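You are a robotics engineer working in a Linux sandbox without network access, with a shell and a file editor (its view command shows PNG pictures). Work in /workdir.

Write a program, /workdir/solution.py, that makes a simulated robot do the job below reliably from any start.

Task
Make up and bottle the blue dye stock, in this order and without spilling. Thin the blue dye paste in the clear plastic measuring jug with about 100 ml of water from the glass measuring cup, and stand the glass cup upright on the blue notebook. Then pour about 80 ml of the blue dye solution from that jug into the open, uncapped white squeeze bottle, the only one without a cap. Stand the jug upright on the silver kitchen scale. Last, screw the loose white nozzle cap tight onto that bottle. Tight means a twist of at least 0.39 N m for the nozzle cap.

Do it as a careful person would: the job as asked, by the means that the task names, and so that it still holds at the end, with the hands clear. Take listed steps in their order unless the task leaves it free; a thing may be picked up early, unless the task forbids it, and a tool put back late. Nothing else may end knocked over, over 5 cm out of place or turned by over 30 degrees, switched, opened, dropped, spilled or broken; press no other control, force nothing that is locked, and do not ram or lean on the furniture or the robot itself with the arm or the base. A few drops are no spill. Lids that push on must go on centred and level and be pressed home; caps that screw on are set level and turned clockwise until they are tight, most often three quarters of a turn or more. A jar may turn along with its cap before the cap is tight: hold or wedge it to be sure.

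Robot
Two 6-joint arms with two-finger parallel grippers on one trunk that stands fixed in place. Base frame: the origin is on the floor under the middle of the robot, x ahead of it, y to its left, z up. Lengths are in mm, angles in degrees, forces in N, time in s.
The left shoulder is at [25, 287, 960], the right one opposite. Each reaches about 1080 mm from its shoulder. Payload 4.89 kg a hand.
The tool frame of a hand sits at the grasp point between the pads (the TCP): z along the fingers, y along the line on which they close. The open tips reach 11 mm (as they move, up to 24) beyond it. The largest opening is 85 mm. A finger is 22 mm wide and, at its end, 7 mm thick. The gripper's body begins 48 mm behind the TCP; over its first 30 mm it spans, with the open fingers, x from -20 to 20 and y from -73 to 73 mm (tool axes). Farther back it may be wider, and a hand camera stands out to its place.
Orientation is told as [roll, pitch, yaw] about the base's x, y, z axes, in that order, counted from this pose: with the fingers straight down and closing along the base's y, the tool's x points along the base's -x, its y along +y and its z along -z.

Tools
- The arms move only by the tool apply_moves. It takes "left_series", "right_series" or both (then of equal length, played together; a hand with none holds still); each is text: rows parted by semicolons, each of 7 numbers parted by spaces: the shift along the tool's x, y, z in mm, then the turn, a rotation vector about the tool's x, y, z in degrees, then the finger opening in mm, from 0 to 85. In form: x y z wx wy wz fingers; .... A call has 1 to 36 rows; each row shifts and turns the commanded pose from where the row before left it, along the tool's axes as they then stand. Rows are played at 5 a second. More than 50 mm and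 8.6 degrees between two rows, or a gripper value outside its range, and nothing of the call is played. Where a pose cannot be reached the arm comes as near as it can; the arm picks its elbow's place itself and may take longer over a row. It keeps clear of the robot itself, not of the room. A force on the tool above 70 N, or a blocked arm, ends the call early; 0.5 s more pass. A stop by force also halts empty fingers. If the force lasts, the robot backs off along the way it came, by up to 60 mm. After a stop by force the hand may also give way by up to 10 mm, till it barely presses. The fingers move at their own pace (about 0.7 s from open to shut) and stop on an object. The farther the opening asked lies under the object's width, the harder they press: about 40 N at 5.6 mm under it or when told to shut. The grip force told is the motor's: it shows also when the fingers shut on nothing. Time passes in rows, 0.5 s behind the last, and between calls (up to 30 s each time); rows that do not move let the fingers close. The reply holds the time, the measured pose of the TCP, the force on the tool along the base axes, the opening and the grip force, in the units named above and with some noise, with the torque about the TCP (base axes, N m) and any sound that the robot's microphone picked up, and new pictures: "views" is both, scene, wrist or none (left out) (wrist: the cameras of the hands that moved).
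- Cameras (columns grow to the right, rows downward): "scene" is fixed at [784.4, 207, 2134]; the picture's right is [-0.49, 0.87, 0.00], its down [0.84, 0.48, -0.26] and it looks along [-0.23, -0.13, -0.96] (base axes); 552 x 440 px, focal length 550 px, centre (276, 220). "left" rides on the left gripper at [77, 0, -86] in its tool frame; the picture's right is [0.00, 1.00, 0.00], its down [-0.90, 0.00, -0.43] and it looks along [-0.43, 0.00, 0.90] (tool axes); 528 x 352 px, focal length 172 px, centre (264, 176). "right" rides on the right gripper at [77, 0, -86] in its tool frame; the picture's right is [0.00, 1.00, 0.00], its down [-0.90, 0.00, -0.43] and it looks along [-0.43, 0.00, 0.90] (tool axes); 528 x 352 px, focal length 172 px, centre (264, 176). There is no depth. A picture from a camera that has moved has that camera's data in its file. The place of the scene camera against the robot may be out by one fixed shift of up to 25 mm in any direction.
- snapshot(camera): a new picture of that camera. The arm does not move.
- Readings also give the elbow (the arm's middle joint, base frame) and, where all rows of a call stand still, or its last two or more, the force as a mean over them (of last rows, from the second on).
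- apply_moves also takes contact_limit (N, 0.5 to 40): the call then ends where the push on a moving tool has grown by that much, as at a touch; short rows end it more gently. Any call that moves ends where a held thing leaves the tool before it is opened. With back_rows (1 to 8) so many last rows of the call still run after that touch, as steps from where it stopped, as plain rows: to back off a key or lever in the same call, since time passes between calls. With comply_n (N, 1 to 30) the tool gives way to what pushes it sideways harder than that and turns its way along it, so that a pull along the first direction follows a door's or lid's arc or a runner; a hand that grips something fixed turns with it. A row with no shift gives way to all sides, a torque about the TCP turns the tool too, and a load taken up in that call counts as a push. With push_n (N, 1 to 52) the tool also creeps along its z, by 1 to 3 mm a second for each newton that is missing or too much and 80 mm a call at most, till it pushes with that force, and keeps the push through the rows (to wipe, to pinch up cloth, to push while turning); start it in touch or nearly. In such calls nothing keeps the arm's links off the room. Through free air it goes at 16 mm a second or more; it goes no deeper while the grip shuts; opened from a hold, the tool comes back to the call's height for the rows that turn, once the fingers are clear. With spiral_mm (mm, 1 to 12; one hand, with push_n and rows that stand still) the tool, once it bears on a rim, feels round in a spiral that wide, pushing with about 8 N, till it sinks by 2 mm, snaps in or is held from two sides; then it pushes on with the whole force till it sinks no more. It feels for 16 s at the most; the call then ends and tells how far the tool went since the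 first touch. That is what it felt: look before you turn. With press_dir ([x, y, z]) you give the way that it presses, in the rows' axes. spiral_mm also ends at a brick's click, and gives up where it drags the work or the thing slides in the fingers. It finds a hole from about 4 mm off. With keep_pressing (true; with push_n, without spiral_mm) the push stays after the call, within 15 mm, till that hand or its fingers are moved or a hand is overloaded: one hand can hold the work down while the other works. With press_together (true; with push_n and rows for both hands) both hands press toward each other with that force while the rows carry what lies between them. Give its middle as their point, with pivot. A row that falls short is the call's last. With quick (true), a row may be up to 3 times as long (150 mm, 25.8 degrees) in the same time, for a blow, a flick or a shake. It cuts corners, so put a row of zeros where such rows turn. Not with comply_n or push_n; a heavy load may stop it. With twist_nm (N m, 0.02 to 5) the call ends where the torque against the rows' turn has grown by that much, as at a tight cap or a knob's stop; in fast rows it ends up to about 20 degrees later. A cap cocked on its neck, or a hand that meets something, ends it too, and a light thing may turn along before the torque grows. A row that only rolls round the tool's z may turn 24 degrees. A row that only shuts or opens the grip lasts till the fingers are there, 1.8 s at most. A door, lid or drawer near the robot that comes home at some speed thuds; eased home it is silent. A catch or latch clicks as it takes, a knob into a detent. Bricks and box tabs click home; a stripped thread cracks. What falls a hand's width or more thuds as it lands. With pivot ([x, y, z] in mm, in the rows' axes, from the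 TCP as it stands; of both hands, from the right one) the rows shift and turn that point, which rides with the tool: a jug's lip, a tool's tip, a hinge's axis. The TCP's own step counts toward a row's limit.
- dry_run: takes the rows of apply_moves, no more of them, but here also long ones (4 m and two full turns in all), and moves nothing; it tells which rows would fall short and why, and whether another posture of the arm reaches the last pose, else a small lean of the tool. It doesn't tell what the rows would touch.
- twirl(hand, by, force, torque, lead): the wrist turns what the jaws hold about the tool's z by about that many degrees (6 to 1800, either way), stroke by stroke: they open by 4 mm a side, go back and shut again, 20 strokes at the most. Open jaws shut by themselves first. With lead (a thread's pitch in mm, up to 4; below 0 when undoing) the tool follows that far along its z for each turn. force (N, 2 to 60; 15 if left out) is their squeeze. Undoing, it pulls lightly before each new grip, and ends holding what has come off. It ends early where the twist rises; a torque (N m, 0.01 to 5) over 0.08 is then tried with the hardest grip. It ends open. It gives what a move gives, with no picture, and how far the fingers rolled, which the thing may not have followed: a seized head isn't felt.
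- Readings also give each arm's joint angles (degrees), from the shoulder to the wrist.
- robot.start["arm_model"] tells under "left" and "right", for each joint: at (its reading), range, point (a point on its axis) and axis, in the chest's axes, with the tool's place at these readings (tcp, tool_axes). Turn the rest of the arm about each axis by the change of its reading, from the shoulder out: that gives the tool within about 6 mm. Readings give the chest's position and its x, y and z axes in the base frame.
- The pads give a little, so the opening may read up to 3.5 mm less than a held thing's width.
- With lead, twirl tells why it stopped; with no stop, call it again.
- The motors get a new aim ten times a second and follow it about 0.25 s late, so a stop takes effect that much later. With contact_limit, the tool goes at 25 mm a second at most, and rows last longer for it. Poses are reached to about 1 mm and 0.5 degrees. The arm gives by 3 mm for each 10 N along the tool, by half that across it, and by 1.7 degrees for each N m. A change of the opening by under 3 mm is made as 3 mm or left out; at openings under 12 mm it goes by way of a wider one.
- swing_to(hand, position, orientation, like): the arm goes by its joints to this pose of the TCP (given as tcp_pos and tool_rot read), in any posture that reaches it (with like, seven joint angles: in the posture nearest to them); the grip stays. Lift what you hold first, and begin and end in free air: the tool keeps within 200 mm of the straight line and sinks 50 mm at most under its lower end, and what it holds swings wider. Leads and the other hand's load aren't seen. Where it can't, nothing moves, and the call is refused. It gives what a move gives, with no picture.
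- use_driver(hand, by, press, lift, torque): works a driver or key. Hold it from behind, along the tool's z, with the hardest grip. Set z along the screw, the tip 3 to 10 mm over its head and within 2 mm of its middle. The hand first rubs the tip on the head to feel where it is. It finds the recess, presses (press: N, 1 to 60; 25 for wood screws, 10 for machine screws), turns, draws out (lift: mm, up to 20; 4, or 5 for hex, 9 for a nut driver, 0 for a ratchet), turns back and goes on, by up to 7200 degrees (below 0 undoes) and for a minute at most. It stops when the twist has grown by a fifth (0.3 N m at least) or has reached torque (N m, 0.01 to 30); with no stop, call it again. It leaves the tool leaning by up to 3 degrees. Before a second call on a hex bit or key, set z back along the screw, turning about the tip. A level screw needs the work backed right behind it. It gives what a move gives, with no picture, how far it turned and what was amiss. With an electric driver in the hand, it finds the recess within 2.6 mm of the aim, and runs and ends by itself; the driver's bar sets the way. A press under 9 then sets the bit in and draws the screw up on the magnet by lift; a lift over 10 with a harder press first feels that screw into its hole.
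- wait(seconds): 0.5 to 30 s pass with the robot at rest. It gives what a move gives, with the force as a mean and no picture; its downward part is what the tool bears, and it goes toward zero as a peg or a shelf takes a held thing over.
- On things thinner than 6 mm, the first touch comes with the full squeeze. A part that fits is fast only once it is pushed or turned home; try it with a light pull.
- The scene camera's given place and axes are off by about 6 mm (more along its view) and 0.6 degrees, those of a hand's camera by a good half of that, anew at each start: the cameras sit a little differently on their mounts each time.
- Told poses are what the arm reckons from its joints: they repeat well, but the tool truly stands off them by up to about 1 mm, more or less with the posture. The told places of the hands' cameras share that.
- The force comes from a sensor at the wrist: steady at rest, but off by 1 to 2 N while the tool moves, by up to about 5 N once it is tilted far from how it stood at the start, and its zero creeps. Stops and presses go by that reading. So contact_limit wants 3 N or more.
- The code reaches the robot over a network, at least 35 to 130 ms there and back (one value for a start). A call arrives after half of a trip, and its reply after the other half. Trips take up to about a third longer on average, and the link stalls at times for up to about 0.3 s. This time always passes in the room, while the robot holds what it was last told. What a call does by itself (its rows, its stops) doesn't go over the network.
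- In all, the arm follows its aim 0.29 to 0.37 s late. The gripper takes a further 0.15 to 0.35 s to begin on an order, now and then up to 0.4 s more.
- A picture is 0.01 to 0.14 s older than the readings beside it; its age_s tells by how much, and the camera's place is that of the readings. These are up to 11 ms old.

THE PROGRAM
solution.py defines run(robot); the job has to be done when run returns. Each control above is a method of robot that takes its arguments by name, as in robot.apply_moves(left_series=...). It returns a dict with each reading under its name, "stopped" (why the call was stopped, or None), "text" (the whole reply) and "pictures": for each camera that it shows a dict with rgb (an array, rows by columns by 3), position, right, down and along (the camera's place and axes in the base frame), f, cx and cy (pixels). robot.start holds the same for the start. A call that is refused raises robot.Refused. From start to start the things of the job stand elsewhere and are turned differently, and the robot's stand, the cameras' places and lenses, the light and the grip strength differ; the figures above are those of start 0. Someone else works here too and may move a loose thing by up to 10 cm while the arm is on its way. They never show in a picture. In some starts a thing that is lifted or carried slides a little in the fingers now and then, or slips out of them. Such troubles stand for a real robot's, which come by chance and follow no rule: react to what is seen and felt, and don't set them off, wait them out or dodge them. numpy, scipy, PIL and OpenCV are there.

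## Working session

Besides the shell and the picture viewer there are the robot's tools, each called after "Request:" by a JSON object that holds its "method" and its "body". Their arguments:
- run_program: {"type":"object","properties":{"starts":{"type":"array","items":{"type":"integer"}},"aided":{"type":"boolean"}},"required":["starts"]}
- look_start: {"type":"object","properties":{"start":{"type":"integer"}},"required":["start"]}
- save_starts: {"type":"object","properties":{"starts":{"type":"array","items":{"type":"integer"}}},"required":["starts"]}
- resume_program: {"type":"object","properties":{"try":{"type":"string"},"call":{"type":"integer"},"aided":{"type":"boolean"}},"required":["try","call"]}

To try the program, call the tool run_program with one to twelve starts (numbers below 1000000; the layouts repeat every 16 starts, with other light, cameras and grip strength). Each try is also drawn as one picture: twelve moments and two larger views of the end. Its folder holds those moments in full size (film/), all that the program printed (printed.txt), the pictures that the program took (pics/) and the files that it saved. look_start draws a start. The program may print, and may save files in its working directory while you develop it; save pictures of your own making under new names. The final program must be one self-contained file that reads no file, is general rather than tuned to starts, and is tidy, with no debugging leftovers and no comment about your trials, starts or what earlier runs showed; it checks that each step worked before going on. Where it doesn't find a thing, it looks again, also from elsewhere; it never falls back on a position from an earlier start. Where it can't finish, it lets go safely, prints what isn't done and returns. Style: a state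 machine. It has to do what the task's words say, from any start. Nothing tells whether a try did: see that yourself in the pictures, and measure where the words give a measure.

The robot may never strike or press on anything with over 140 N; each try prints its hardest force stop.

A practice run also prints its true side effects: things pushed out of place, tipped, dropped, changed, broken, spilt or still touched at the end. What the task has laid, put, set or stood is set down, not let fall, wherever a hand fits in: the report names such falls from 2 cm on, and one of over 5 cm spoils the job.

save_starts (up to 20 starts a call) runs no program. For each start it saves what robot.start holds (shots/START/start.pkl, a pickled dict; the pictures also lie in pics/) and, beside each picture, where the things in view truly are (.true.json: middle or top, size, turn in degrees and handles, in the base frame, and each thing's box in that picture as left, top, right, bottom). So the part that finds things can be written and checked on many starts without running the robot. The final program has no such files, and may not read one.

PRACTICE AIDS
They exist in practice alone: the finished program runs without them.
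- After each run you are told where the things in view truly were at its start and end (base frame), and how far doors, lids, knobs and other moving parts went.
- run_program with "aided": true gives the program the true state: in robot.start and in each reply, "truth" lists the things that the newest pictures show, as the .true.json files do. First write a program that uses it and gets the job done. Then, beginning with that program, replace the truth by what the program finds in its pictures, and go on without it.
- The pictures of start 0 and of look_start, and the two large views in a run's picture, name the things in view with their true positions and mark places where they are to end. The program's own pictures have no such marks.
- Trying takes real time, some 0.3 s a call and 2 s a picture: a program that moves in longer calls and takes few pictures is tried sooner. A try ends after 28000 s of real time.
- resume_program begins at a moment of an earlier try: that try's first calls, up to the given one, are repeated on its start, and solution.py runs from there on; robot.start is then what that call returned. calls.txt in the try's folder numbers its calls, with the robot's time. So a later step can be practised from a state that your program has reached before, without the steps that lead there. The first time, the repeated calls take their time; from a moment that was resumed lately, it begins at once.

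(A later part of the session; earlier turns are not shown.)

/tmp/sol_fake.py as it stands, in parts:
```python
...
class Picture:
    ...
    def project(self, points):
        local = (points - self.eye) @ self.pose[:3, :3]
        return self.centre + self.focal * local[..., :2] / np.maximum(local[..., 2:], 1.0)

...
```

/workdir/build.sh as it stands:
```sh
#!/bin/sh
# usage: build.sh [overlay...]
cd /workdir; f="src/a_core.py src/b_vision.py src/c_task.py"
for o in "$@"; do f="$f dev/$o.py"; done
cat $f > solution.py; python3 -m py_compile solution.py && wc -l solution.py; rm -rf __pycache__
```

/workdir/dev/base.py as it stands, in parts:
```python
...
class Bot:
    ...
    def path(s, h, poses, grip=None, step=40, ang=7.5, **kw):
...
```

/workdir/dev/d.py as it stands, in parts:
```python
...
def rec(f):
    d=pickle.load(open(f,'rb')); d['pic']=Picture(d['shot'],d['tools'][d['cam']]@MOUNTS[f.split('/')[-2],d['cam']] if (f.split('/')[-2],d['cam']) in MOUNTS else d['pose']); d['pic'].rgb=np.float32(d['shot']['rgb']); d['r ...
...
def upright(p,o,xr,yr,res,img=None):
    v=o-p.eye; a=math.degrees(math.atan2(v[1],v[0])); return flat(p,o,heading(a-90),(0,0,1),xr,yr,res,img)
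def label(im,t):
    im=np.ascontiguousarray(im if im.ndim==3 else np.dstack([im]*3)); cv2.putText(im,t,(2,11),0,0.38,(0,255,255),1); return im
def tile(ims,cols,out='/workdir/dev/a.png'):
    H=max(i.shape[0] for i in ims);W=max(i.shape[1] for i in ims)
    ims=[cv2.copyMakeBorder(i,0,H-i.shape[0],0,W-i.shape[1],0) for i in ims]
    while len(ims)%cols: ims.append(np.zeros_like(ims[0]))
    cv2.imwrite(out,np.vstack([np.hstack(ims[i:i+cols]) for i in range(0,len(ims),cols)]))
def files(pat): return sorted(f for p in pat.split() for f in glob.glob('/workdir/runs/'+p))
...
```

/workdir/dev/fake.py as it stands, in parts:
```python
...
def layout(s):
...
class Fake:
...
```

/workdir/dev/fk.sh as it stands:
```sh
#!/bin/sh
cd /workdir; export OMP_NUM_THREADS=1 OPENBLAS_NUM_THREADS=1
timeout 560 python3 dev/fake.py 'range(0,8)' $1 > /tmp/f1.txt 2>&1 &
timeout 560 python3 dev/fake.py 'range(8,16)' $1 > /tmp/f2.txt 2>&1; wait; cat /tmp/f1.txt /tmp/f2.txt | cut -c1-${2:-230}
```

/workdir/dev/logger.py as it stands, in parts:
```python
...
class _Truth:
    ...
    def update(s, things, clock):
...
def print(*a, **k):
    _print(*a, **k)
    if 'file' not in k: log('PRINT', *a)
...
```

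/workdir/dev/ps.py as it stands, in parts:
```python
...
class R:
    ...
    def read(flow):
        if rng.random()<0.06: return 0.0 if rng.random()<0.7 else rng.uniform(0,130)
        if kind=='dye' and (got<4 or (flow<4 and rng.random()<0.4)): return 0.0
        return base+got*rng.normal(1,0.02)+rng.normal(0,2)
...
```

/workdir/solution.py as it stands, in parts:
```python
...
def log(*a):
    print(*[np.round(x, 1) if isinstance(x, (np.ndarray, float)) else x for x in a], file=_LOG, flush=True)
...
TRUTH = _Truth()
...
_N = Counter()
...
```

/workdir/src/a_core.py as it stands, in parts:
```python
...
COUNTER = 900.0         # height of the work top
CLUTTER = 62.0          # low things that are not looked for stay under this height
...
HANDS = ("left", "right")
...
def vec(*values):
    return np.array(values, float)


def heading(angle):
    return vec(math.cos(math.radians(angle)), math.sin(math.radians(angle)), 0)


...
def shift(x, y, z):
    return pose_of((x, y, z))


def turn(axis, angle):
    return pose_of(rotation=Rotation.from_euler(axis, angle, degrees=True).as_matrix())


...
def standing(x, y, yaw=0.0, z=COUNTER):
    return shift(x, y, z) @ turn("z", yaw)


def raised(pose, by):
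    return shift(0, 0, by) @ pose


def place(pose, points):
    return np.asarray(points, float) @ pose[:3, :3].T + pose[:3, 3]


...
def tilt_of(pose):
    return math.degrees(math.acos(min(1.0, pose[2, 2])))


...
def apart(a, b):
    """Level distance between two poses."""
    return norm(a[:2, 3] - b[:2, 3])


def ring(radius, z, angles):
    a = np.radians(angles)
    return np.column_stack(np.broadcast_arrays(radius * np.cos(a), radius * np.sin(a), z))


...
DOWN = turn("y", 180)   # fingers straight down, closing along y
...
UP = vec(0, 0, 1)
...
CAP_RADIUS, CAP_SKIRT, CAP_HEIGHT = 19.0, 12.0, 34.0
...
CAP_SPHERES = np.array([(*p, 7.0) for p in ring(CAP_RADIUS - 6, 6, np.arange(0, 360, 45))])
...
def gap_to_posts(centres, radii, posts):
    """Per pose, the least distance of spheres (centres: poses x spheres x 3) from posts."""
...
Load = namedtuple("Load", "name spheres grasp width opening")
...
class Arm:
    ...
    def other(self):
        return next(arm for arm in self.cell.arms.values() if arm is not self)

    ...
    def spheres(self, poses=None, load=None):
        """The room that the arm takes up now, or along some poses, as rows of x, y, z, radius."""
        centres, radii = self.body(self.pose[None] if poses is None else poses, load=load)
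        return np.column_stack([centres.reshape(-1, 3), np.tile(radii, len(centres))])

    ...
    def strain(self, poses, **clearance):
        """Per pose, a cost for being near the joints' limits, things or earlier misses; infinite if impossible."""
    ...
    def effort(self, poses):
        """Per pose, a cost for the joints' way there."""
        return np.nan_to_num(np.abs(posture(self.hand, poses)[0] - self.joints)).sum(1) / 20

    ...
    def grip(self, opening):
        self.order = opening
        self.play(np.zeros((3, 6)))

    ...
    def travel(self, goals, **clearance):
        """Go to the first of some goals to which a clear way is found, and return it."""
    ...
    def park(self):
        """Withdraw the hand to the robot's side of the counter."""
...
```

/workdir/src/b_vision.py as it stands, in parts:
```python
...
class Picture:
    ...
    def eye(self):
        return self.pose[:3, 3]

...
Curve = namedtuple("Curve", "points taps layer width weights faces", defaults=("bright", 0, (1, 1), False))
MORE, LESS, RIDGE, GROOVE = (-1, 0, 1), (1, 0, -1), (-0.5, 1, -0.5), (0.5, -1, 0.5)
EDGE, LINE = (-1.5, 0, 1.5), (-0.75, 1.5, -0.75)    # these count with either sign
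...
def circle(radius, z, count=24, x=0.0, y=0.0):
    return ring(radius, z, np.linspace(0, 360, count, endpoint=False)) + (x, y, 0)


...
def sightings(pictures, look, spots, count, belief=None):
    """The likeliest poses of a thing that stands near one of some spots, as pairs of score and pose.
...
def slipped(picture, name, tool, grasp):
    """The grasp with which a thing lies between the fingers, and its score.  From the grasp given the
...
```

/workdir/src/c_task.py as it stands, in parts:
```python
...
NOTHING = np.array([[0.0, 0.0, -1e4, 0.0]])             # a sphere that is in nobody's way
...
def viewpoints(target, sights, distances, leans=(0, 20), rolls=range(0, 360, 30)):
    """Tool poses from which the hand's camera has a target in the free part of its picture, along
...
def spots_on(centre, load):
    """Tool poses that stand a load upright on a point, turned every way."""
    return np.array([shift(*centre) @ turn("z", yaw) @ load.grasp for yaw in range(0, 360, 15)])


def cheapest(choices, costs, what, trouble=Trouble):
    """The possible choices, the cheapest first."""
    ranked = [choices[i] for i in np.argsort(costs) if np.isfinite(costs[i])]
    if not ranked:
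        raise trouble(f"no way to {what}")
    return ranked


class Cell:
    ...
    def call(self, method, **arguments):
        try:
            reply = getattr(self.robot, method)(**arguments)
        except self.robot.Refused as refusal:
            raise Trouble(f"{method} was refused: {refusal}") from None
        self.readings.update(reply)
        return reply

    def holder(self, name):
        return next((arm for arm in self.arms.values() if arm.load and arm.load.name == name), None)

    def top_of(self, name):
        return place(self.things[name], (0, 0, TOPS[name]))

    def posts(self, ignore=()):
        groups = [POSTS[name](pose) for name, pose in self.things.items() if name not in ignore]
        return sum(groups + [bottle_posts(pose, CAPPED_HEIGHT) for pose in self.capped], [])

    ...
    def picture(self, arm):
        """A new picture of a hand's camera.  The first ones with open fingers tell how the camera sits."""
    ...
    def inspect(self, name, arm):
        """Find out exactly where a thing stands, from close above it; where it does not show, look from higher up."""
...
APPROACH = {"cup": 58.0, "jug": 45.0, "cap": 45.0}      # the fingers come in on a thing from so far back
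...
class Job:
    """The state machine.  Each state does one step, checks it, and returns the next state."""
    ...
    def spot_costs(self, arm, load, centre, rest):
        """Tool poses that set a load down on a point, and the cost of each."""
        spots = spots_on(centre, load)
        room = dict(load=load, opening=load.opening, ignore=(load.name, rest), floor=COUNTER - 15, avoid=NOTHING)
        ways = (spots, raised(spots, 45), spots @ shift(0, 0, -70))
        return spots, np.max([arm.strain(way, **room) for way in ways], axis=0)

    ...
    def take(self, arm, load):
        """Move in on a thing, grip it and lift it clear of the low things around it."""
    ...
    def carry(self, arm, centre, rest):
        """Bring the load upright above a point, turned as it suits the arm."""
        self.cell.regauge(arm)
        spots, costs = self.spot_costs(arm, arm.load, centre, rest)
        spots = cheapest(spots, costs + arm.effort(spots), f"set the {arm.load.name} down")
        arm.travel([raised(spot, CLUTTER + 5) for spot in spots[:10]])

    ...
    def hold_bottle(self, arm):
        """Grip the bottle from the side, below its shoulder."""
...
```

View /workdir/dev/a.png

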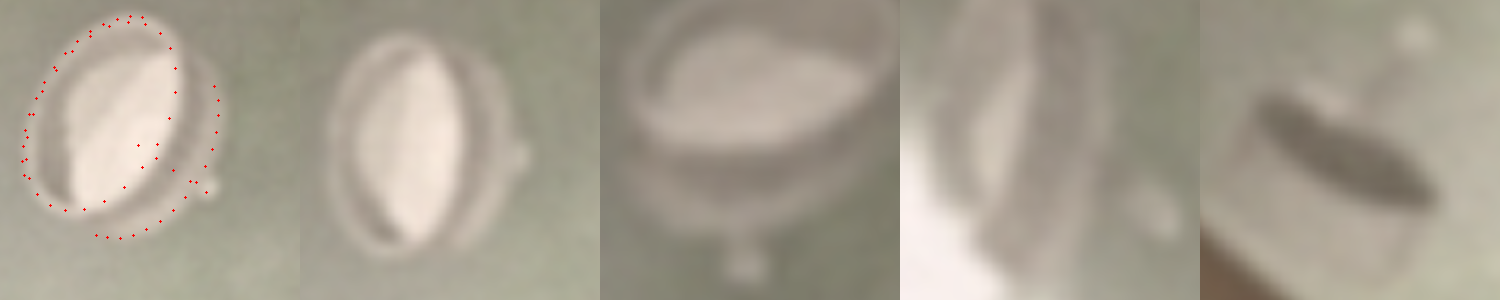

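```bash
cd /workdir; cat > dev/e2.py <<'E'
import sys; sys.path.insert(0,'/workdir/dev'); from ed import Ed
with Ed('src/a_core.py') as e:
    e('''CAP_SPHERES = np.array([(*p, 7.0) for p in ring(CAP_RADIUS - 6, 6, np.arange(0, 360, 45))])
''','''CAP_SPHERES = np.array([(*p, 7.0) for p in ring(CAP_RADIUS - 6, 6, np.arange(0, 360, 45))])
# A cap that has fallen over rests on its nozzle and its upper edge; poised on its lower edge, it tips upright.
# The frame of a fallen cap is the one that stands level when the cap is poised.
FALLEN = shift(0, 0, 18.8) @ turn("y", -126.7) @ shift(0, 0, -CAP_SKIRT / 2)
POISED = shift(0, 0, 17.7) @ turn("y", -45) @ shift(0, 0, -CAP_SKIRT / 2)
POISED_SPHERES = np.c_[place(POISED, CAP_SPHERES[:, :3]), CAP_SPHERES[:, 3]]
''')
    e('''Load = namedtuple("Load", "name spheres grasp width opening")''','''Load = namedtuple("Load", "name spheres grasp width opening poised", defaults=(False,))''')
with Ed('src/b_vision.py') as e:
    e('''# a round thing), and the least score at which it counts as seen.
Look = namedtuple("Look", "curves step yaws least")
''','''# a round thing), the least score at which it counts as seen, and how its frame lies in that of the curves.
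Look = namedtuple("Look", "curves step yaws least stance", defaults=(np.eye(4),))
''')
    e('''LOOKS = {
''','''FALLEN_EDGES = place(FALLEN, ring(19, 0, range(250, 109, -10))), place(FALLEN, ring(18.5, 12, range(70, -71, -10)))
LOOKS = {
''')
    e('''    "notebook": Look([''','''    "fallen cap": Look([
        *(Curve(edge, MORE, "white", 4, (1.5, 1.5)) for edge in FALLEN_EDGES),
        *(Curve(edge, EDGE, "bright", 1.5) for edge in FALLEN_EDGES),
        Curve(place(FALLEN, circle(18, 0)), RIDGE, "bright", 2, (2, 2))], 3, 1, 0.3, FALLEN @ inv(POISED)),
    "notebook": Look([''')
with Ed('src/c_task.py') as e:
    e('''        found = sightings(pictures, LOOKS[name], spots, 4 if belief is None else 2, belief)
        found = [(score - 0.15 * sum(kind == name and apart(pose, mirage) < 30 for kind, mirage in self.mirages), pose)
                 for score, pose in found if score > LOOKS[name].least]
''','''        looks = [LOOKS[name]] + ([LOOKS["fallen cap"]] if name == "cap" and name in self.origins else [])
        found = [(score, pose @ look.stance) for look in looks
                 for score, pose in sightings(pictures, look, spots, 4 if belief is None else 2, belief)
                 if score > look.least]
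        found = [(score - 0.15 * sum(kind == name and apart(pose, mirage) < 30 for kind, mirage in self.mirages), pose)
                 for score, pose in found]
''')
    e('''        grasp, score = slipped(''','''        if arm.load.poised:
            return True
        grasp, score = slipped(''')
    e('''def bar_grasp(reach, lean):''','''def poised_grasp(lean):
    """Fingers around the skirt of a poised cap, from the side to which it tips."""
    return shift(*place(POISED, (0, 0, CAP_SKIRT / 2))) @ turn("y", lean) @ DOWN @ shift(0, 0, -12)


def bar_grasp(reach, lean):''')
    e('''UPRIGHT_CAP = ''','''FALLEN_LOADS = [Load("cap", POISED_SPHERES, poised_grasp(lean), 2 * CAP_RADIUS, 58, True) for lean in (48, 55, 62)]
UPRIGHT_CAP = ''')
    e('''    def load_cost(self, arm, load, step):
        """The cost of taking a thing in a certain way and doing with it what is left to do."""
        grasp = self.things[load.name] @ load.grasp
        way = np.array([grasp, grasp @ shift(0, 0, -APPROACH[load.name]), raised(grasp, CLUTTER)])
        cost = arm.strain(way, opening=load.opening, ignore=(load.name,), floor=COUNTER - 25, avoid=NOTHING).max()
        if not np.isfinite(cost):
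            return cost
        cost += arm.effort(way[:1])[0] / 2
''','''    def grasp_cost(self, arm, load):
        """The cost of taking a thing in a certain way."""
        grasp = self.things[load.name] @ load.grasp
        way = np.array([grasp, grasp @ shift(0, 0, -APPROACH[load.name]), raised(grasp, CLUTTER)])
        cost = arm.strain(way, opening=load.opening, ignore=(load.name,), floor=COUNTER - 25, avoid=NOTHING).max()
        return cost + arm.effort(way[:1])[0] / 2

    def load_cost(self, arm, load, step):
        """The cost of taking a thing in a certain way and doing with it what is left to do."""
        cost = self.grasp_cost(arm, load)
        if not np.isfinite(cost):
            return cost
''')
    e('''        self.cell.origins[name] = self.things.pop(name)
''','''        origin = self.things.pop(name)
        if not load.poised:
            self.cell.origins[name] = origin
''')
    e('''        return self.steps[0].state if self.cell.holder(self.steps[0].thing) else self.fetch
''','''        holder = self.cell.holder(self.steps[0].thing)
        if not holder:
            return self.fetch
        return self.start_over if holder.load.poised else self.steps[0].state
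''')
    e('''        self.cell.inspect(step.thing, near)
        options''','''        if tilt_of(self.cell.inspect(step.thing, near)) > 45:
            return self.right_cap
        options''')
    e('''    def pour(self):
''','''    def right_cap(self):
        """Pick up a cap that has fallen over, in a way that poises it when it is put back."""
        options, home = list(itertools.product(self.arms, FALLEN_LOADS)), self.cell.origins["cap"][:3, 3]
        costs = [self.grasp_cost(arm, load) + self.spot_costs(arm, load, home, None)[1].min() for arm, load in options]
        arm, load = cheapest(options, costs, "take the fallen cap")[0]
        arm.other.park()
        self.take(arm, load)
        return self.choose

    def pour(self):
''')
    e('''        arm.park()
        cell.inspect("bottle", arm.other)
        self.hold_bottle(arm.other)
        cell.inspect("bottle", arm)
        self.carry(arm, cell.top_of("bottle") - 20 * UP, "bottle")
''','''        for _ in range(2):      # the bottle is looked at again once it is held, as the grip may shift it
            cell.inspect("bottle", arm)
            self.carry(arm, cell.top_of("bottle") - 20 * UP, "bottle")
            self.hold_bottle(arm.other)
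''')
    e('''        room = dict(ignore=("bottle", "cap"), floor=COUNTER + 20, avoid=turning)''','''        room = dict(ignore=("bottle", "cap"), floor=COUNTER + 20, avoid=np.vstack([turning, arm.other.spheres()]))''')
E
python3 dev/e2.py; awk 'length>120' src/*.py
cat > dev/exp7.py <<'E'


_ji = Job.__init__
def _ji2(self, robot):
    _ji(self, robot); self.steps = self.steps[-1:]; cell = self.cell
    rng = np.random.default_rng(int(abs(robot.start['pictures']['scene']['rgb'].astype(int).sum())) % 10000); left = [5]; seat = self.seat_cap
    def truth():
        for cam in ('scene',) + HANDS:
            TRUTH.fresh = set(); r = cell.call('snapshot', camera=cam)
            for t in r.get('truth', []):
                if t['name'] == 'nozzle cap' and t['centre'][2] < 1000: return t
    def test():
        arm = cell.holder('cap'); self.failures.clear()
        if not left[0]: return seat()
        left[0] -= 1
        for _ in range(200):
            p = vec(rng.uniform(-60, 120), rng.uniform(-260, 60), 0) * (-1, 1, 1) + cell.origins['cap'][:3, 3]; p[0] = min(p[0], 800)
            if gap_to_posts(p[None, None], 0, cell.posts())[0] > 70: break
        h = rng.uniform(60, 260)
        poses = spots_on(p + h * UP, arm.load)
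        poses = poses @ turn('y', rng.uniform(-12, 12)) if left[0] % 2 else poses @ turn('y', rng.choice([-35, 35]))
        arm.travel(cheapest(poses, arm.strain(poses) + arm.effort(poses), 'drop')[:8])
        arm.load = None; arm.grip(60); cell.call('wait', seconds=2); arm.park(); t = truth()
        log('  DROP from', p, h, 'to', t and (t['centre'], t['tilt'], t['yaw']))
        self.things['cap'] = standing(*p[:2])
        if t:
            pickle.dump(t, open(f"drop_{_N['pic']:03d}.pk", 'wb'))
            self.things['cap'] = standing(*t['centre'][:2])
            if t['tilt'] > 30:
                for a in self.arms:
                    for dist, off in ((250, 90), (150, 0)):
                        poses, costs = viewpoints(vec(*t['centre']) + off * heading(rng.uniform(0, 360)), [(0, 90)], (dist, dist + 50, dist + 100))
                        try: a.travel(cheapest(poses, costs + a.strain(poses, floor=COUNTER + 120) + a.effort(poses), 'look')[:5]); cell.picture(a)
                        except Trouble: pass
                    a.park()
        return self.choose
    self.steps = [self.steps[0]._replace(state=test)]
Job.__init__ = _ji2
E
./build.sh logger exp7; time sh dev/fk.sh | cut -c1-150; cp solution.py /tmp/s.py
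```

```text
1787 solution.py
0 None None None rows 1206 calls 121 cpu 8.1 [ l cup 12][ r jug 0][ l cap 65]done
1 None None None rows 1043 calls 112 cpu 6.6 [ l cup 8][ r jug 0][ l cap 3]done
2 None None None rows 1123 calls 117 cpu 7.2 [ l cup 8][ r jug 6][ l cap 17]done
3 None None None rows 1209 calls 117 cpu 7.7 [ l cup 12][ r jug 6][ l cap 81]done
4 None None None rows 1158 calls 123 cpu 8.8 [ l cup 8][ r jug 6][ l cap 8]done
5 None None None rows 1130 calls 118 cpu 7.0 [ l cup 8][ r jug 6][ l cap 42]done
6 None None None rows 1204 calls 127 cpu 11.5 [ l cup 2][ r jug 6][ l cap 33]done
7 None None None rows 1125 calls 114 cpu 12.4 [ l cup 8][ r jug 0][ l cap 33]done
8 None None None rows 1198 calls 116 cpu 8.5 [ l cup 8][ r jug 0][ l cap 65]done
9 None None None rows 1075 calls 115 cpu 8.3 [ l cup 8][ r jug 0][ l cap 9]done
10 None None None rows 1046 calls 112 cpu 7.0 [ l cup 8][ r jug 0][ l cap 23]done
11 None None None rows 1104 calls 116 cpu 10.3 [ l cup 8][ r jug 0][ l cap 28]done
12 None None None rows 1207 calls 115 cpu 8.7 [ l cup 4][ r jug 6][ l cap 114]done
13 None None None rows 1128 calls 119 cpu 6.2 [ l cup 8][ r jug 6][ l cap 2]done
14 None None None rows 1121 calls 114 cpu 8.9 [ l cup 8][ r jug 0][ l cap 112]done
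15 None None None rows 1082 calls 114 cpu 8.7 [ l cup 8][ r jug 0][ l cap 30]done
real	1m10.300s
user	2m16.496s
sys	0m0.886s
```

Request:
{"method": "run_program", "body": {"starts": [1003,201,202,204], "aided": true}}

```text
start 1003: the program ran to its end; ended at 220 s after 88 calls; force stops 0; side effects: half teaspoon tipped; half teaspoon was pushed out of place; picture: runs/031_start1003/film.png
truly, at the start (base frame, mm): glass measuring cup middle [735.0, 181.0, 943.0], turned -71.0 degrees; plastic measuring jug middle [615.0, -111.0, 956.0], turned -149.0 degrees; notebook middle [637.0, 492.0, 906.0], turned 179.0 degrees; squeeze bottle middle [762.0, 67.0, 981.0], turned -15.0 degrees; kitchen scale pan top [698.0, -410.0, 918.0], turned -90.0 degrees; ringed tablespoon measure middle [648.0, -56.0, 905.0], turned 166.0 degrees
truly, at the end (base frame, mm): glass measuring cup middle [735.0, 181.0, 943.0], turned -71.0 degrees; plastic measuring jug middle [615.0, -111.0, 956.0], turned -149.0 degrees; notebook middle [637.0, 492.0, 906.0], turned 179.0 degrees; squeeze bottle middle [762.0, 67.0, 981.0], turned -15.0 degrees; kitchen scale pan top [698.0, -410.0, 918.0], turned -90.0 degrees; kitchen scale tare button middle [594.0, -465.0, 919.0], slid to -0.0 (shut 0.0, open 2.0); kitchen scale middle [680.0, -410.0, 909.0], turned -90.0 degrees
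truly, parts that move: upper box flap turns from -30 (shut) to 168 (open) degrees: 0 at the start, 0 to 0 on the way, 0 at the end; near side box flap turns from -178 (shut) to 20 (open) degrees: 0 at the start, 0 to 0 on the way, 0 at the end; kitchen scale tare button slides from 0 (shut) to 2 (open) mm: -0 at the start, -0 to -0 on the way, -0 at the end; spoon ring turns from -40 (shut) to 40 (open) degrees: -0 at the start, -0.1 to -0 on the way, -0.1 at the end; eighth-teaspoon measure turns from -70 (shut) to 70 (open) degrees: -0 at the start, -0 to -0 on the way, -0 at the end
fetch: the cap is not found
right_cap: no way to take the fallen cap
right_cap: no way to take the fallen cap
right_cap: no way to take the fallen cap
right_cap: no way to take the fallen cap
right_cap: no way to take the fallen cap
right_cap: no way to take the fallen cap
right_cap: no way to take the fallen cap
right_cap: no way to take the fallen cap
right_cap: no way to take the fallen cap
right_cap: no way to take the fallen cap
right_cap: no way to take the fallen cap
not done: screw the cap tight onto the bottle

start 201: the program ran to its end; ended at 246 s after 102 calls; force stops 0; side effects: none; picture: runs/031_start201/film.png
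truly, at the start (base frame, mm): glass measuring cup middle [744.0, 262.0, 943.0], turned -50.0 degrees; plastic measuring jug middle [615.0, -111.0, 956.0], turned -149.0 degrees; notebook middle [621.0, 465.0, 906.0], turned 173.0 degrees; squeeze bottle middle [742.0, 96.0, 981.0], turned -158.0 degrees; kitchen scale pan top [698.0, -410.0, 918.0], turned -90.0 degrees
truly, at the end (base frame, mm): glass measuring cup middle [744.0, 262.0, 943.0], turned -50.0 degrees; plastic measuring jug middle [615.0, -111.0, 956.0], turned -149.0 degrees; notebook middle [621.0, 465.0, 906.0], turned 173.0 degrees; squeeze bottle middle [742.0, 96.0, 981.0], turned -158.0 degrees; kitchen scale pan top [698.0, -410.0, 918.0], turned -90.0 degrees; kitchen scale tare button middle [594.0, -465.0, 919.0], slid to -0.0 (shut 0.0, open 2.0); kitchen scale middle [680.0, -410.0, 909.0], turned -90.0 degrees
truly, parts that move: upper box flap turns from -30 (shut) to 168 (open) degrees: 0 at the start, 0 to 0 on the way, 0 at the end; kitchen scale tare button slides from 0 (shut) to 2 (open) mm: -0 at the start, -0 to -0 on the way, -0 at the end; spoon ring turns from -40 (shut) to 40 (open) degrees: -0 at the start, -0 to -0 on the way, -0 at the end; eighth-teaspoon measure turns from -70 (shut) to 70 (open) degrees: -0 at the start, -0 to -0 on the way, -0 at the end; near side box flap turns from -178 (shut) to 20 (open) degrees: 0 at the start, 0 to 0 on the way, 0 at the end
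right_cap: no way to take the fallen cap
fetch: the cap is not found
right_cap: no way to take the fallen cap
right_cap: no way to take the fallen cap
right_cap: no way to take the fallen cap
right_cap: no way to take the fallen cap
right_cap: no way to take the fallen cap
right_cap: no way to take the fallen cap
right_cap: no way to take the fallen cap
right_cap: no way to take the fallen cap
right_cap: no way to take the fallen cap
right_cap: no way to take the fallen cap
not done: screw the cap tight onto the bottle

start 202: the program ran to its end; ended at 517 s after 226 calls; force stops 0; side effects: bottle open/cap was dropped, not set down; picture: runs/031_start202/film.png
truly, at the start (base frame, mm): glass measuring cup middle [654.0, 324.0, 943.0], turned -18.0 degrees; plastic measuring jug middle [565.0, -61.0, 956.0], turned -149.0 degrees; notebook middle [588.0, 584.0, 906.0], turned -177.0 degrees; squeeze bottle middle [720.0, 86.0, 981.0], turned -109.0 degrees; kitchen scale pan top [648.0, -360.0, 918.0], turned -90.0 degrees; blue-handled spoon middle [562.0, 155.0, 906.0], turned 73.0 degrees; ringed tablespoon measure middle [598.0, -6.0, 905.0], turned 166.0 degrees
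truly, at the end (base frame, mm): glass measuring cup middle [654.0, 324.0, 943.0], turned -18.0 degrees; plastic measuring jug middle [565.0, -61.0, 956.0], turned -149.0 degrees; notebook middle [588.0, 584.0, 906.0], turned -177.0 degrees; squeeze bottle middle [720.0, 86.0, 981.0], turned -109.0 degrees; kitchen scale pan top [648.0, -360.0, 918.0], turned -90.0 degrees; kitchen scale tare button middle [544.0, -415.0, 919.0], slid to -0.0 (shut 0.0, open 2.0); kitchen scale middle [630.0, -360.0, 909.0], turned -90.0 degrees; blue-handled spoon middle [554.0, 172.0, 906.0], turned 71.0 degrees
truly, parts that move: upper box flap turns from -30 (shut) to 168 (open) degrees: 0 at the start, 0 to 0 on the way, 0 at the end; near side box flap turns from -178 (shut) to 20 (open) degrees: 0 at the start, 0 to 0 on the way, 0 at the end; kitchen scale tare button slides from 0 (shut) to 2 (open) mm: -0 at the start, -0 to -0 on the way, -0 at the end; dial turns from 0 (shut) to 355 (open) degrees: 0 at the start, 0 to 0 on the way, 0 at the end; spoon ring turns from -40 (shut) to 40 (open) degrees: -0 at the start, -0.5 to -0 on the way, -0.5 at the end; eighth-teaspoon measure turns from -70 (shut) to 70 (open) degrees: -0 at the start, -0 to -0 on the way, 0 at the end
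right_cap: no way to take the fallen cap
fetch: the cap is not found
right_cap: the cap is not where it was seen
right_cap: the fingers met something on the way to the cap
right_cap: the fingers did not close on the cap
right_cap: the cap is not where it was seen
right_cap: the cap is not where it was seen
right_cap: the cap is not where it was seen
right_cap: the fingers met something on the way to the cap
right_cap: the fingers did not close on the cap
right_cap: the cap is not where it was seen
right_cap: the fingers met something on the way to the cap
not done: screw the cap tight onto the bottle

start 204: the program ran to its end; ended at 311 s after 123 calls; force stops 0; side effects: none; picture: runs/031_start204/film.png
truly, at the start (base frame, mm): glass measuring cup middle [680.0, 304.0, 943.0], turned 172.0 degrees; plastic measuring jug middle [565.0, -61.0, 956.0], turned -149.0 degrees; notebook middle [630.0, 480.0, 906.0], turned -90.0 degrees; squeeze bottle middle [799.0, 54.0, 981.0], turned 24.0 degrees; kitchen scale pan top [648.0, -360.0, 918.0], turned -90.0 degrees
truly, at the end (base frame, mm): glass measuring cup middle [680.0, 304.0, 943.0], turned 172.0 degrees; plastic measuring jug middle [565.0, -61.0, 956.0], turned -149.0 degrees; notebook middle [630.0, 480.0, 906.0], turned -90.0 degrees; squeeze bottle middle [799.0, 54.0, 981.0], turned 24.0 degrees; kitchen scale pan top [648.0, -360.0, 918.0], turned -90.0 degrees; kitchen scale tare button middle [544.0, -415.0, 919.0], slid to -0.0 (shut 0.0, open 2.0); kitchen scale middle [630.0, -360.0, 909.0], turned -90.0 degrees; blue-handled spoon middle [562.0, 155.0, 906.0], turned 73.0 degrees
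truly, parts that move: upper box flap turns from -30 (shut) to 168 (open) degrees: 0 at the start, 0 to 0 on the way, 0 at the end; near side box flap turns from -178 (shut) to 20 (open) degrees: 0 at the start, 0 to 0 on the way, 0 at the end; kitchen scale tare button slides from 0 (shut) to 2 (open) mm: -0 at the start, -0 to -0 on the way, -0 at the end; dial turns from 0 (shut) to 355 (open) degrees: 0 at the start, 0 to 0 on the way, 0 at the end; spoon ring turns from -40 (shut) to 40 (open) degrees: -0 at the start, -0 to -0 on the way, -0 at the end; eighth-teaspoon measure turns from -70 (shut) to 70 (open) degrees: -0 at the start, -0 to -0 on the way, -0 at the end; far side box flap turns from -20 (shut) to 185 (open) degrees: -0 at the start, -0 to -0 on the way, -0 at the end; propping box flap turns from -200 (shut) to 0 (open) degrees: 0 at the start, 0 to 0 on the way, 0 at the end
right_cap: no way to take the fallen cap
right_cap: no way to take the fallen cap
right_cap: no way to take the fallen cap
right_cap: no way to take the fallen cap
right_cap: no way to take the fallen cap
right_cap: no way to take the fallen cap
right_cap: no way to take the fallen cap
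right_cap: no way to take the fallen cap
right_cap: no way to take the fallen cap
right_cap: no way to take the fallen cap
fetch: the cap is not found
fetch: the cap is not found
not done: screw the cap tight onto the bottle
```

```bash
cd /workdir; export OMP_NUM_THREADS=1 OPENBLAS_NUM_THREADS=1; for r in runs/031*; do echo "## $r"; grep "DROP\|see .* cap\|PRINT" $r/log.txt | grep -v "no way" | cut -c1-130 | head -16; done; cat > dev/t12.py <<'E'
import sys; sys.path.insert(0,'/workdir/dev')
from d import *
ims=[]
for r in files(sys.argv[1]):
  for df in sorted(glob.glob(r+'/drop_*.pk')):
    t=pickle.load(open(df,'rb')); n0=int(df[-6:-3]); C=vec(*t['centre'])
    if t['tilt']<30: continue
    for n in range(n0+1,n0+7):
        F=glob.glob(r+f'/{n:03d}_*.pkl')
        if not F: continue
        d=rec(F[0]); p=d['pic']; u,v=p.project(C); D=norm(p.eye-C); h=40*172/D; k=100/h
        im=cv2.warpAffine(np.ascontiguousarray(d['shot']['rgb'][:,:,::-1]),np.array([[k,0,100-k*u],[0,k,100-k*v]]),(200,200),flags=cv2.INTER_CUBIC)
        ims.append(label(im,f"{d['tag']} {D:.0f} t{t['tilt']}"))
tile(ims,6)
E
python3 dev/t12.py '031*'
```

```text
## runs/031_start1003
  see 6 survey cap  0.46 0.28 0.26 0.25 err [1.7 0.2 0. ] stale
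  see 7 fetch/inspect cap  0.54 0.15 err [0.3 1.  0. ] 
  see 8 fetch/take/confirm cap  0.58 0.24 err [ 0.4 -0.   0. ] 
  DROP from [772.7 -63.6 900. ] 204.4 to None
  see 10 fetch/inspect cap NONE 0.24 0.24 err  
  see 11 fetch/inspect cap NONE 0.28 0.18 err  
PRINT fetch: the cap is not found
  see 17 survey cap  0.44 0.33 0.33 0.33 err [-212.   170.2   -0. ] 
  see 18 fetch/inspect cap  0.57 0.31 err [-213.2  168.2    0. ] 
  see 19 fetch/inspect cap  0.57 0.53 err [-214.3  168.7   -0. ] 
  see 20 fetch/inspect cap  0.57 0.31 err [-213.1  171.7   -0. ] 
  see 21 fetch/inspect cap  0.55 0.35 err [-214.9  170.4   -0. ] 
  see 22 fetch/inspect cap  0.59 0.59 err [-216.3  169.5   -0. ] 
  see 23 fetch/inspect cap  0.55 0.52 err [-213.4  169.2   -0. ] 
  see 24 fetch/inspect cap  0.55 0.52 err [-213.3  169.3    0. ] 
  see 25 fetch/inspect cap  0.57 0.57 err [-215.4  168.1   -0. ] 
## runs/031_start201
  see 6 survey cap  0.51 0.30 0.24 0.23 err [ 1.7 -0.7  0. ] stale
  see 7 fetch/inspect cap  0.61 0.13 err [ 0.7 -0.5  0. ] 
  see 8 fetch/take/confirm cap  0.56 0.24 err [ 0.4 -2.2  0. ] 
  DROP from [ 734.6 -144.4  900. ] 98.0 to None
  see 10 fetch/inspect cap  0.36 0.30 err [59.7  6.  -0. ] 
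  see 11 fetch/inspect cap  0.34 0.31 err [ 57.6 -10.4  -0. ] 
  see 12 fetch/inspect cap  0.40 0.31 err [122.4  -9.2  -0. ] 
  see 13 fetch/inspect cap  0.33 0.25 err [ 66.8 -20.6  -0. ] 
  see 14 fetch/inspect cap  0.37 0.34 err [119.1   2.3  -0. ] 
  see 15 fetch/inspect cap  0.34 0.25 err [ 66.5 -19.7  -0. ] 
  see 16 fetch/inspect cap  0.37 0.34 err [119.3   2.3  -0. ] 
PRINT fetch: the cap is not found
  see 22 survey cap  0.46 0.37 0.34 0.33 err [-87.7 346.4   0. ] 
  see 23 fetch/inspect cap  0.56 0.31 err [-89.5 345.2   0. ] stale
  see 24 fetch/inspect cap  0.57 0.51 err [-89.4 348.    0. ] stale
  see 25 fetch/inspect cap  0.60 0.56 err [-90.1 347.3   0. ] 
## runs/031_start202
  see 6 survey cap  0.57 0.28 0.28 0.27 err [ 1.7 -1.   0. ] stale
  see 7 fetch/inspect cap  0.62 0.15 err [-0.5  0.6  0. ] 
  see 8 fetch/take/confirm cap  0.58 0.19 err [ 1.2 -0.5  0. ] 
  DROP from [794.2  -5.7 900. ] 195.2 to None
  see 10 fetch/inspect cap  0.25 0.21 err [-5.4  0.2  0. ] 
  see 11 fetch/inspect cap  0.41 0.31 err [-0.6 -0.5  0. ] 
  see 12 fetch/take/confirm cap  0.52 0.48 err [ 2.8 -2.3  0. ] 
  DROP from [ 682.7 -113.3  900. ] 160.3 to None
  see 14 fetch/inspect cap  0.37 0.32 err [35.1 53.7 -0. ] 
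  see 15 fetch/inspect cap  0.39 0.36 err [96.  50.1 -0. ] 
  see 16 fetch/inspect cap  0.31 0.27 err [44.8 49.3 -0. ] 
  see 17 fetch/inspect cap  0.35 0.32 err [36.4 51.8 -0. ] 
  see 18 fetch/inspect cap  0.35 0.35 err [95.2 50.9 -0. ] 
  see 19 fetch/inspect cap NONE 0.30 0.25 err  
  see 20 fetch/inspect cap NONE 0.30 0.27 err  
PRINT fetch: the cap is not found
## runs/031_start204
  see 6 survey cap  0.51 0.27 0.25 0.24 err [1.6 1.  0. ] stale
  see 7 fetch/inspect cap  0.60 0.17 err [-0.4  1.1  0. ] 
  see 8 fetch/take/confirm cap  0.46 0.29 err [ 0.4 -2.8  0. ] 
  DROP from [722.4 -84.2 900. ] 90.8 to None
  see 10 fetch/inspect cap  0.26 0.24 err [-0.5 -0.7  0. ] 
  see 11 fetch/inspect cap  0.44 0.33 err [ 0.3 -0.1  0. ] 
  see 12 fetch/take/confirm cap  0.35 0.32 err [0.4 2.7 0. ] 
  DROP from [ 793.3 -241.   900. ] 68.0 to None
  see 14 fetch/inspect cap  0.43 0.25 err [-26.5   2.   -0. ] 
  see 15 fetch/inspect cap  0.42 0.13 err [-26.9   2.4  -0. ] 
  see 16 fetch/inspect cap  0.41 0.38 err [-28.1   1.   -0. ] 
  see 17 fetch/inspect cap  0.41 0.22 err [-27.1   1.8  -0. ] 
  see 18 fetch/inspect cap  0.43 0.41 err [-27.4   1.5  -0. ] 
  see 19 fetch/inspect cap  0.44 0.28 err [-27.8   1.2  -0. ] 
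  see 20 fetch/inspect cap  0.42 0.32 err [-26.7   1.4  -0. ] 
  see 21 fetch/inspect cap  0.43 0.14 err [-27.8   0.7  -0. ] Traceback (most recent call last):
  File "/workdir/dev/t12.py", line 14, in <module>
    tile(ims,6)
    ~~~~^^^^^^^
  File "/workdir/dev/d.py", line 22, in tile
    H=max(i.shape[0] for i in ims);W=max(i.shape[1] for i in ims)
ValueError: max() iterable argument is empty
```

View /workdir/dev/a.png

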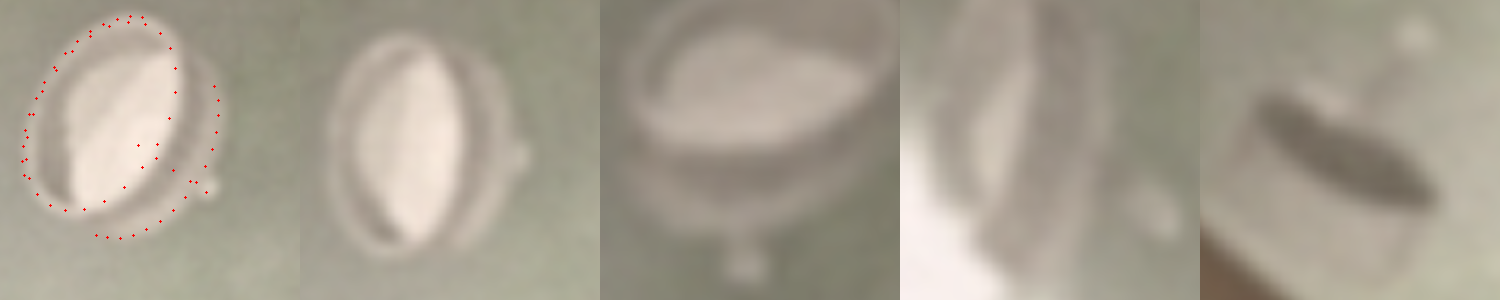

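```bash
cd /workdir; export OMP_NUM_THREADS=1 OPENBLAS_NUM_THREADS=1; cat > dev/t12.py <<'E'
import sys; sys.path.insert(0,'/workdir/dev')
from d import *
ims=[]
for r in files(sys.argv[1]):
    last=None; cnt=0
    for f in sorted(glob.glob(r+'/[0-9]*.pkl')):
        d=rec(f); p=d['pic']
        T=[t for t in d['all'] or [] if t['name']=='nozzle cap' and t['centre'][2]<960]
        if not T or 'regauge' in f: continue
        t=T[0]; C=vec(*t['centre'])
        if last is None or norm(C-last)>3: print(d['tag'],t); cnt=0
        last=C
        if t['tilt']<10 or cnt>5: continue
        cnt+=1
        u,v=p.project(C); D=norm(p.eye-C); h=45*172/D; k=100/h
        im=cv2.warpAffine(np.ascontiguousarray(d['shot']['rgb'][:,:,::-1]),np.array([[k,0,100-k*u],[0,k,100-k*v]]),(200,200),flags=cv2.INTER_CUBIC)
        ims.append(label(im,f"{d['tag']} {D:.0f} t{t['tilt']}"))
tile(ims,6)
E
python3 dev/t12.py '031*'
```

```text
31:1003:003 {'name': 'nozzle cap', 'centre': [840.0, 80.0, 917.0], 'size': [38.0, 38.0, 34.0], 'yaw': -90.0, 'tilt': 0, 'foot_top_z': [900.0, 934.0]}
31:1003:010 {'name': 'nozzle cap', 'centre': [829.0, 7.0, 912.0], 'size': [38.0, 38.0, 34.0], 'yaw': 163.0, 'tilt': 129, 'foot_top_z': [881.0, 944.0]}
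31:201:003 {'name': 'nozzle cap', 'centre': [840.0, 80.0, 917.0], 'size': [38.0, 38.0, 34.0], 'yaw': -90.0, 'tilt': 0, 'foot_top_z': [900.0, 934.0]}
31:201:010 {'name': 'nozzle cap', 'centre': [705.0, -170.0, 912.0], 'size': [38.0, 38.0, 34.0], 'yaw': 101.0, 'tilt': 129, 'foot_top_z': [884.0, 941.0]}
31:202:003 {'name': 'nozzle cap', 'centre': [790.0, 130.0, 917.0], 'size': [38.0, 38.0, 34.0], 'yaw': -90.0, 'tilt': 0, 'foot_top_z': [900.0, 934.0]}
31:202:010 {'name': 'nozzle cap', 'centre': [719.0, -17.0, 921.0], 'size': [38.0, 38.0, 34.0], 'yaw': -55.0, 'tilt': 14, 'foot_top_z': [899.0, 944.0]}
31:202:014 {'name': 'nozzle cap', 'centre': [682.0, -182.0, 913.0], 'size': [38.0, 38.0, 34.0], 'yaw': 165.0, 'tilt': 129, 'foot_top_z': [881.0, 944.0]}
31:204:003 {'name': 'nozzle cap', 'centre': [790.0, 130.0, 917.0], 'size': [38.0, 38.0, 34.0], 'yaw': -90.0, 'tilt': 0, 'foot_top_z': [900.0, 934.0]}
31:204:010 {'name': 'nozzle cap', 'centre': [772.0, -55.0, 917.0], 'size': [38.0, 38.0, 34.0], 'yaw': -150.0, 'tilt': 0, 'foot_top_z': [900.0, 934.0]}
31:204:014 {'name': 'nozzle cap', 'centre': [862.0, -285.0, 912.0], 'size': [38.0, 38.0, 34.0], 'yaw': -22.0, 'tilt': 129, 'foot_top_z': [884.0, 941.0]}
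```

View /workdir/dev/a.png

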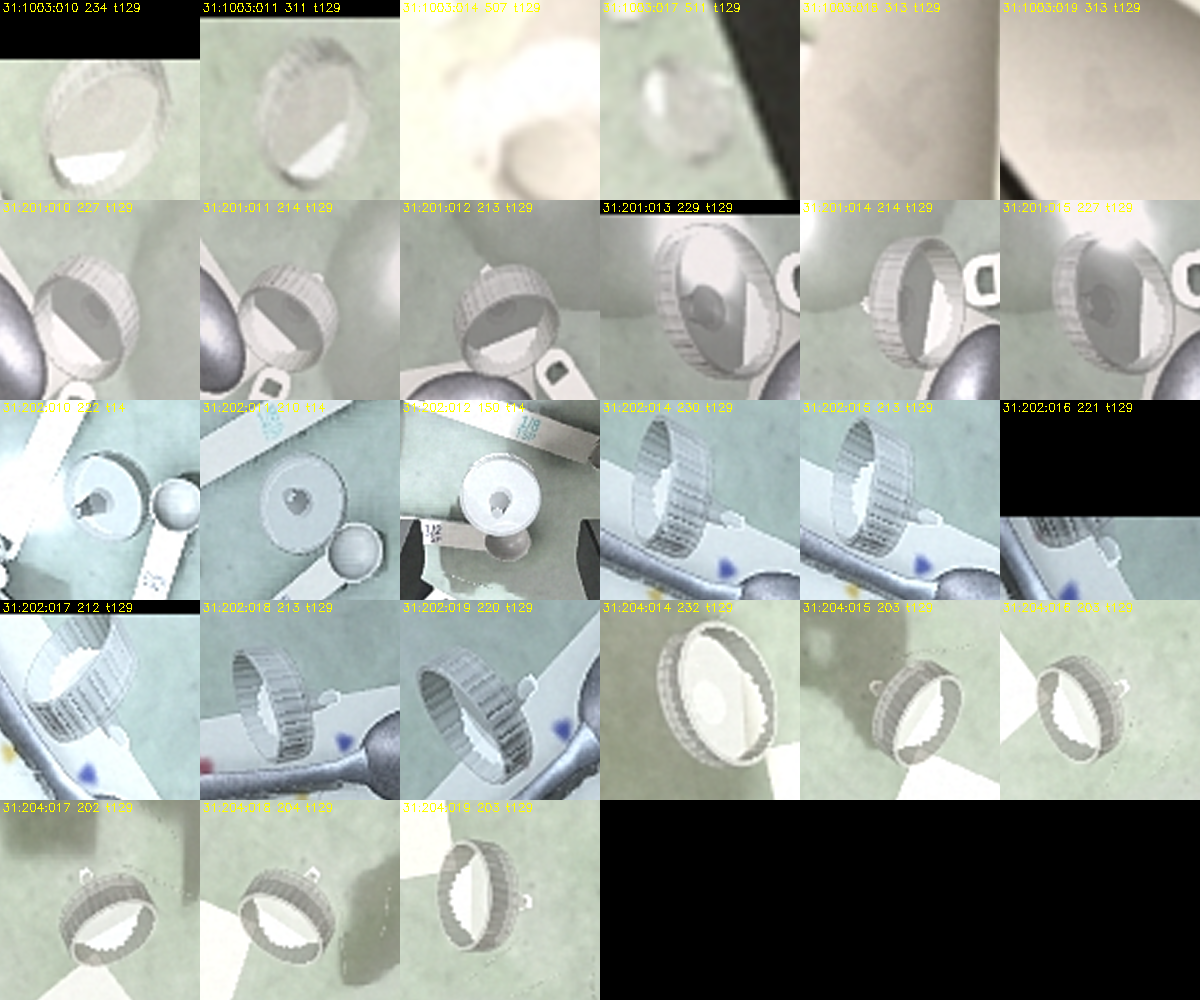

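```bash
cd /workdir; export OMP_NUM_THREADS=1 OPENBLAS_NUM_THREADS=1; sed -i 's/turn("y", -126.7)/turn("y", -129)/; s/FALLEN = shift(0, 0, 18.8)/FALLEN = shift(0, 0, 18.5)/' src/a_core.py; cat > dev/t13.py <<'E'
import sys; sys.argv=sys.argv[:1]; __name__='x'
exec(open('/workdir/dev/fake.py').read())
np.set_printoptions(precision=0,suppress=True,linewidth=200)
rng=np.random.default_rng(0); N=Counter(); puts=[]
def L(lean,roll): return Load("cap", POISED_SPHERES, poised_grasp(lean)@turn('z',roll), 38, 58, True)
V=[(l,0) for l in (30,40,48,55,62)]+[(l,180) for l in (20,30,37)]
tot=0; anyok=Counter()
for s in range(16):
    T,O,off=layout(s); r=Fake(s); job=Job(r); c=job.cell
    T['cup']=raised(T['notebook'],13); c.origins={k:T[k] for k in ('jug','cap','cup')}; T['jug']=raised(T['scale'],18); c.things.update(T); c.capped=[standing(*(off+p)) for p in ((902,-31),(917,86),(907,269),(964,171))]
    home=T['cap'][:3,3]
    P={(a.hand,v):job.spot_costs(a,L(*v),home,None)[1].min() for a in job.arms for v in V}
    print(s,home[:2],(T['bottle'][:2,3]-home[:2]),np.array([[P[a.hand,v] for v in V] for a in job.arms]).tolist() if 0 else [np.array([P[a.hand,v] for v in V]) for a in job.arms])
    for _ in range(20):
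        p=rng.choice([home,T['bottle'][:3,3]])+np.r_[rng.normal(0,55,2),0]
        if gap_to_posts(p[None,None]+10*UP,0,c.posts(('cap',)))[0]<20: continue
        c.things['cap']=standing(*p[:2],rng.uniform(0,360))@FALLEN@inv(POISED); tot+=1
        G={(a.hand,v):job.grasp_cost(a,L(*v)) for a in job.arms for v in V}
        for v in V: N[v]+=any(np.isfinite(G[h,v]) for h in HANDS)
        anyok['both']+=any(np.isfinite(G[k]+P[k]) for k in G); anyok['pick']+=any(np.isfinite(G[k]) for k in G)
print(tot,N,anyok)
E
python3 dev/t13.py
```

```text
0 [790. 130.] [-72. -37.] [array([13., 18., 18., 18., 42., 12., 12., 19.]), array([inf, inf, inf, inf, inf, inf, inf, inf])]
1 [790.  80.] [-83.  -2.] [array([30., 38., 60., 38., inf, 72., 30., 21.]), array([51., 87., 78., 58., inf, 97., 51., 35.])]
2 [790.  80.] [-50.  85.] [array([ 9.,  7., 11., 15., 32.,  2.,  7.,  9.]), array([ 0.,  0.,  0., 19., 33.,  0.,  0.,  0.])]
3 [890.  30.] [-222.  175.] [array([ 0.,  6., 10., 11., 24.,  0.,  0.,  7.]), array([0., 0., 0., 1., 7., 8., 0., 0.])]
4 [840.  80.] [-91.  35.] [array([47., 38., 67., 89., inf, 59., 47., 39.]), array([17.,  5.,  6., 19., inf, 34., 17.,  7.])]
5 [790.  80.] [-63.  51.] [array([20., 80., 77., 92., inf, 21., 20., 22.]), array([ 13.,  13.,  12.,  19., 112.,  14.,  13.,  13.])]
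6 [890. 130.] [-100.   12.] [array([28., 22., 21., 19., 76., 51., 28., 23.]), array([inf, 38., 27., 82., inf, inf, inf, 55.])]
7 [840.  30.] [-119.   -5.] [array([ 1.,  5., 10., 51., inf,  4.,  1.,  2.]), array([ 4.,  2.,  6., 12., 74., 15.,  4.,  3.])]
8 [840.  80.] [-85. -54.] [array([ 0.,  3.,  9., 11., 57.,  2.,  0.,  2.]), array([ inf, 104.,  inf,  inf,  inf,  inf,  inf, 115.])]
9 [840.  80.] [-98.  16.] [array([20., 36., 28., 22., 31., 25., 20., 21.]), array([25., 11.,  8., 19., inf, 60., 25., 15.])]
10 [790. 130.] [-70. -44.] [array([13., 15., 14., 14., 21.,  8.,  8., 15.]), array([inf, inf, inf, inf, inf, inf, inf, inf])]
11 [840.  80.] [-78. -13.] [array([23., 38., 37., 36., 43., 54., 23., 22.]), array([ inf, 118.,  inf,  inf,  inf,  inf,  inf, 137.])]
12 [790. 130.] [  9. -76.] [array([20.,  1., 10., 14., 46.,  4.,  0.,  0.]), array([31., 24., 19., 28., 29., 61., 31., 26.])]
13 [840.  80.] [-71.  16.] [array([inf, inf, inf, inf, inf, inf, inf, inf]), array([inf, 78., 77., 76., inf, inf, inf, 81.])]
14 [790.  80.] [-62. -30.] [array([34., 38., 63., 71., 76., 29., 26., 23.]), array([inf, inf, inf, inf, inf, inf, inf, inf])]
15 [840.  80.] [-81. -64.] [array([ 0.,  0., 10., 22., 88.,  0.,  0.,  0.]), array([100., 122.,  inf,  57.,  80., 146., 100., 137.])]
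245 Counter({(62, 0): 70, (55, 0): 68, (48, 0): 64, (40, 0): 56, (37, 180): 54, (30, 0): 52, (30, 180): 50, (20, 180): 43}) Counter({'pick': 79, 'both': 76})
```

```bash
cd /workdir; cp -r src src_fallen; cp src_v3/*.py src/; python3 dev/e1.py; cat > dev/e3.py <<'E'
import sys; sys.path.insert(0,'/workdir/dev'); from ed import Ed
with Ed('src/c_task.py') as e:
    e('''        arm.park()
        cell.inspect("bottle", arm.other)
        self.hold_bottle(arm.other)
        cell.inspect("bottle", arm)
        self.carry(arm, cell.top_of("bottle") - 20 * UP, "bottle")
''','''        for _ in range(2):      # the bottle is looked at again once it is held, as the grip may shift it
            cell.inspect("bottle", arm)
            self.carry(arm, cell.top_of("bottle") - 20 * UP, "bottle")
            self.hold_bottle(arm.other)
''')
    e('''        room = dict(ignore=("bottle", "cap"), floor=COUNTER + 20, avoid=turning)''','''        room = dict(ignore=("bottle", "cap"), floor=COUNTER + 20, avoid=np.vstack([turning, arm.other.spheres()]))''')
E
python3 dev/e3.py; awk 'length>120' src/*.py; ./build.sh logger; time sh dev/fk.sh 'range(3)' 170 | grep -v "\]done$"
```

```text
1709 solution.py
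9 0 jug [ 672. -162.] rows 513 calls 32 cpu 9.4 fetch: no way to take the cup | fetch: no way to take the cup | fetch: no way to take the cup | fetch: no way to take the 
real	3m38.437s
user	6m41.908s
sys	0m12.881s
```

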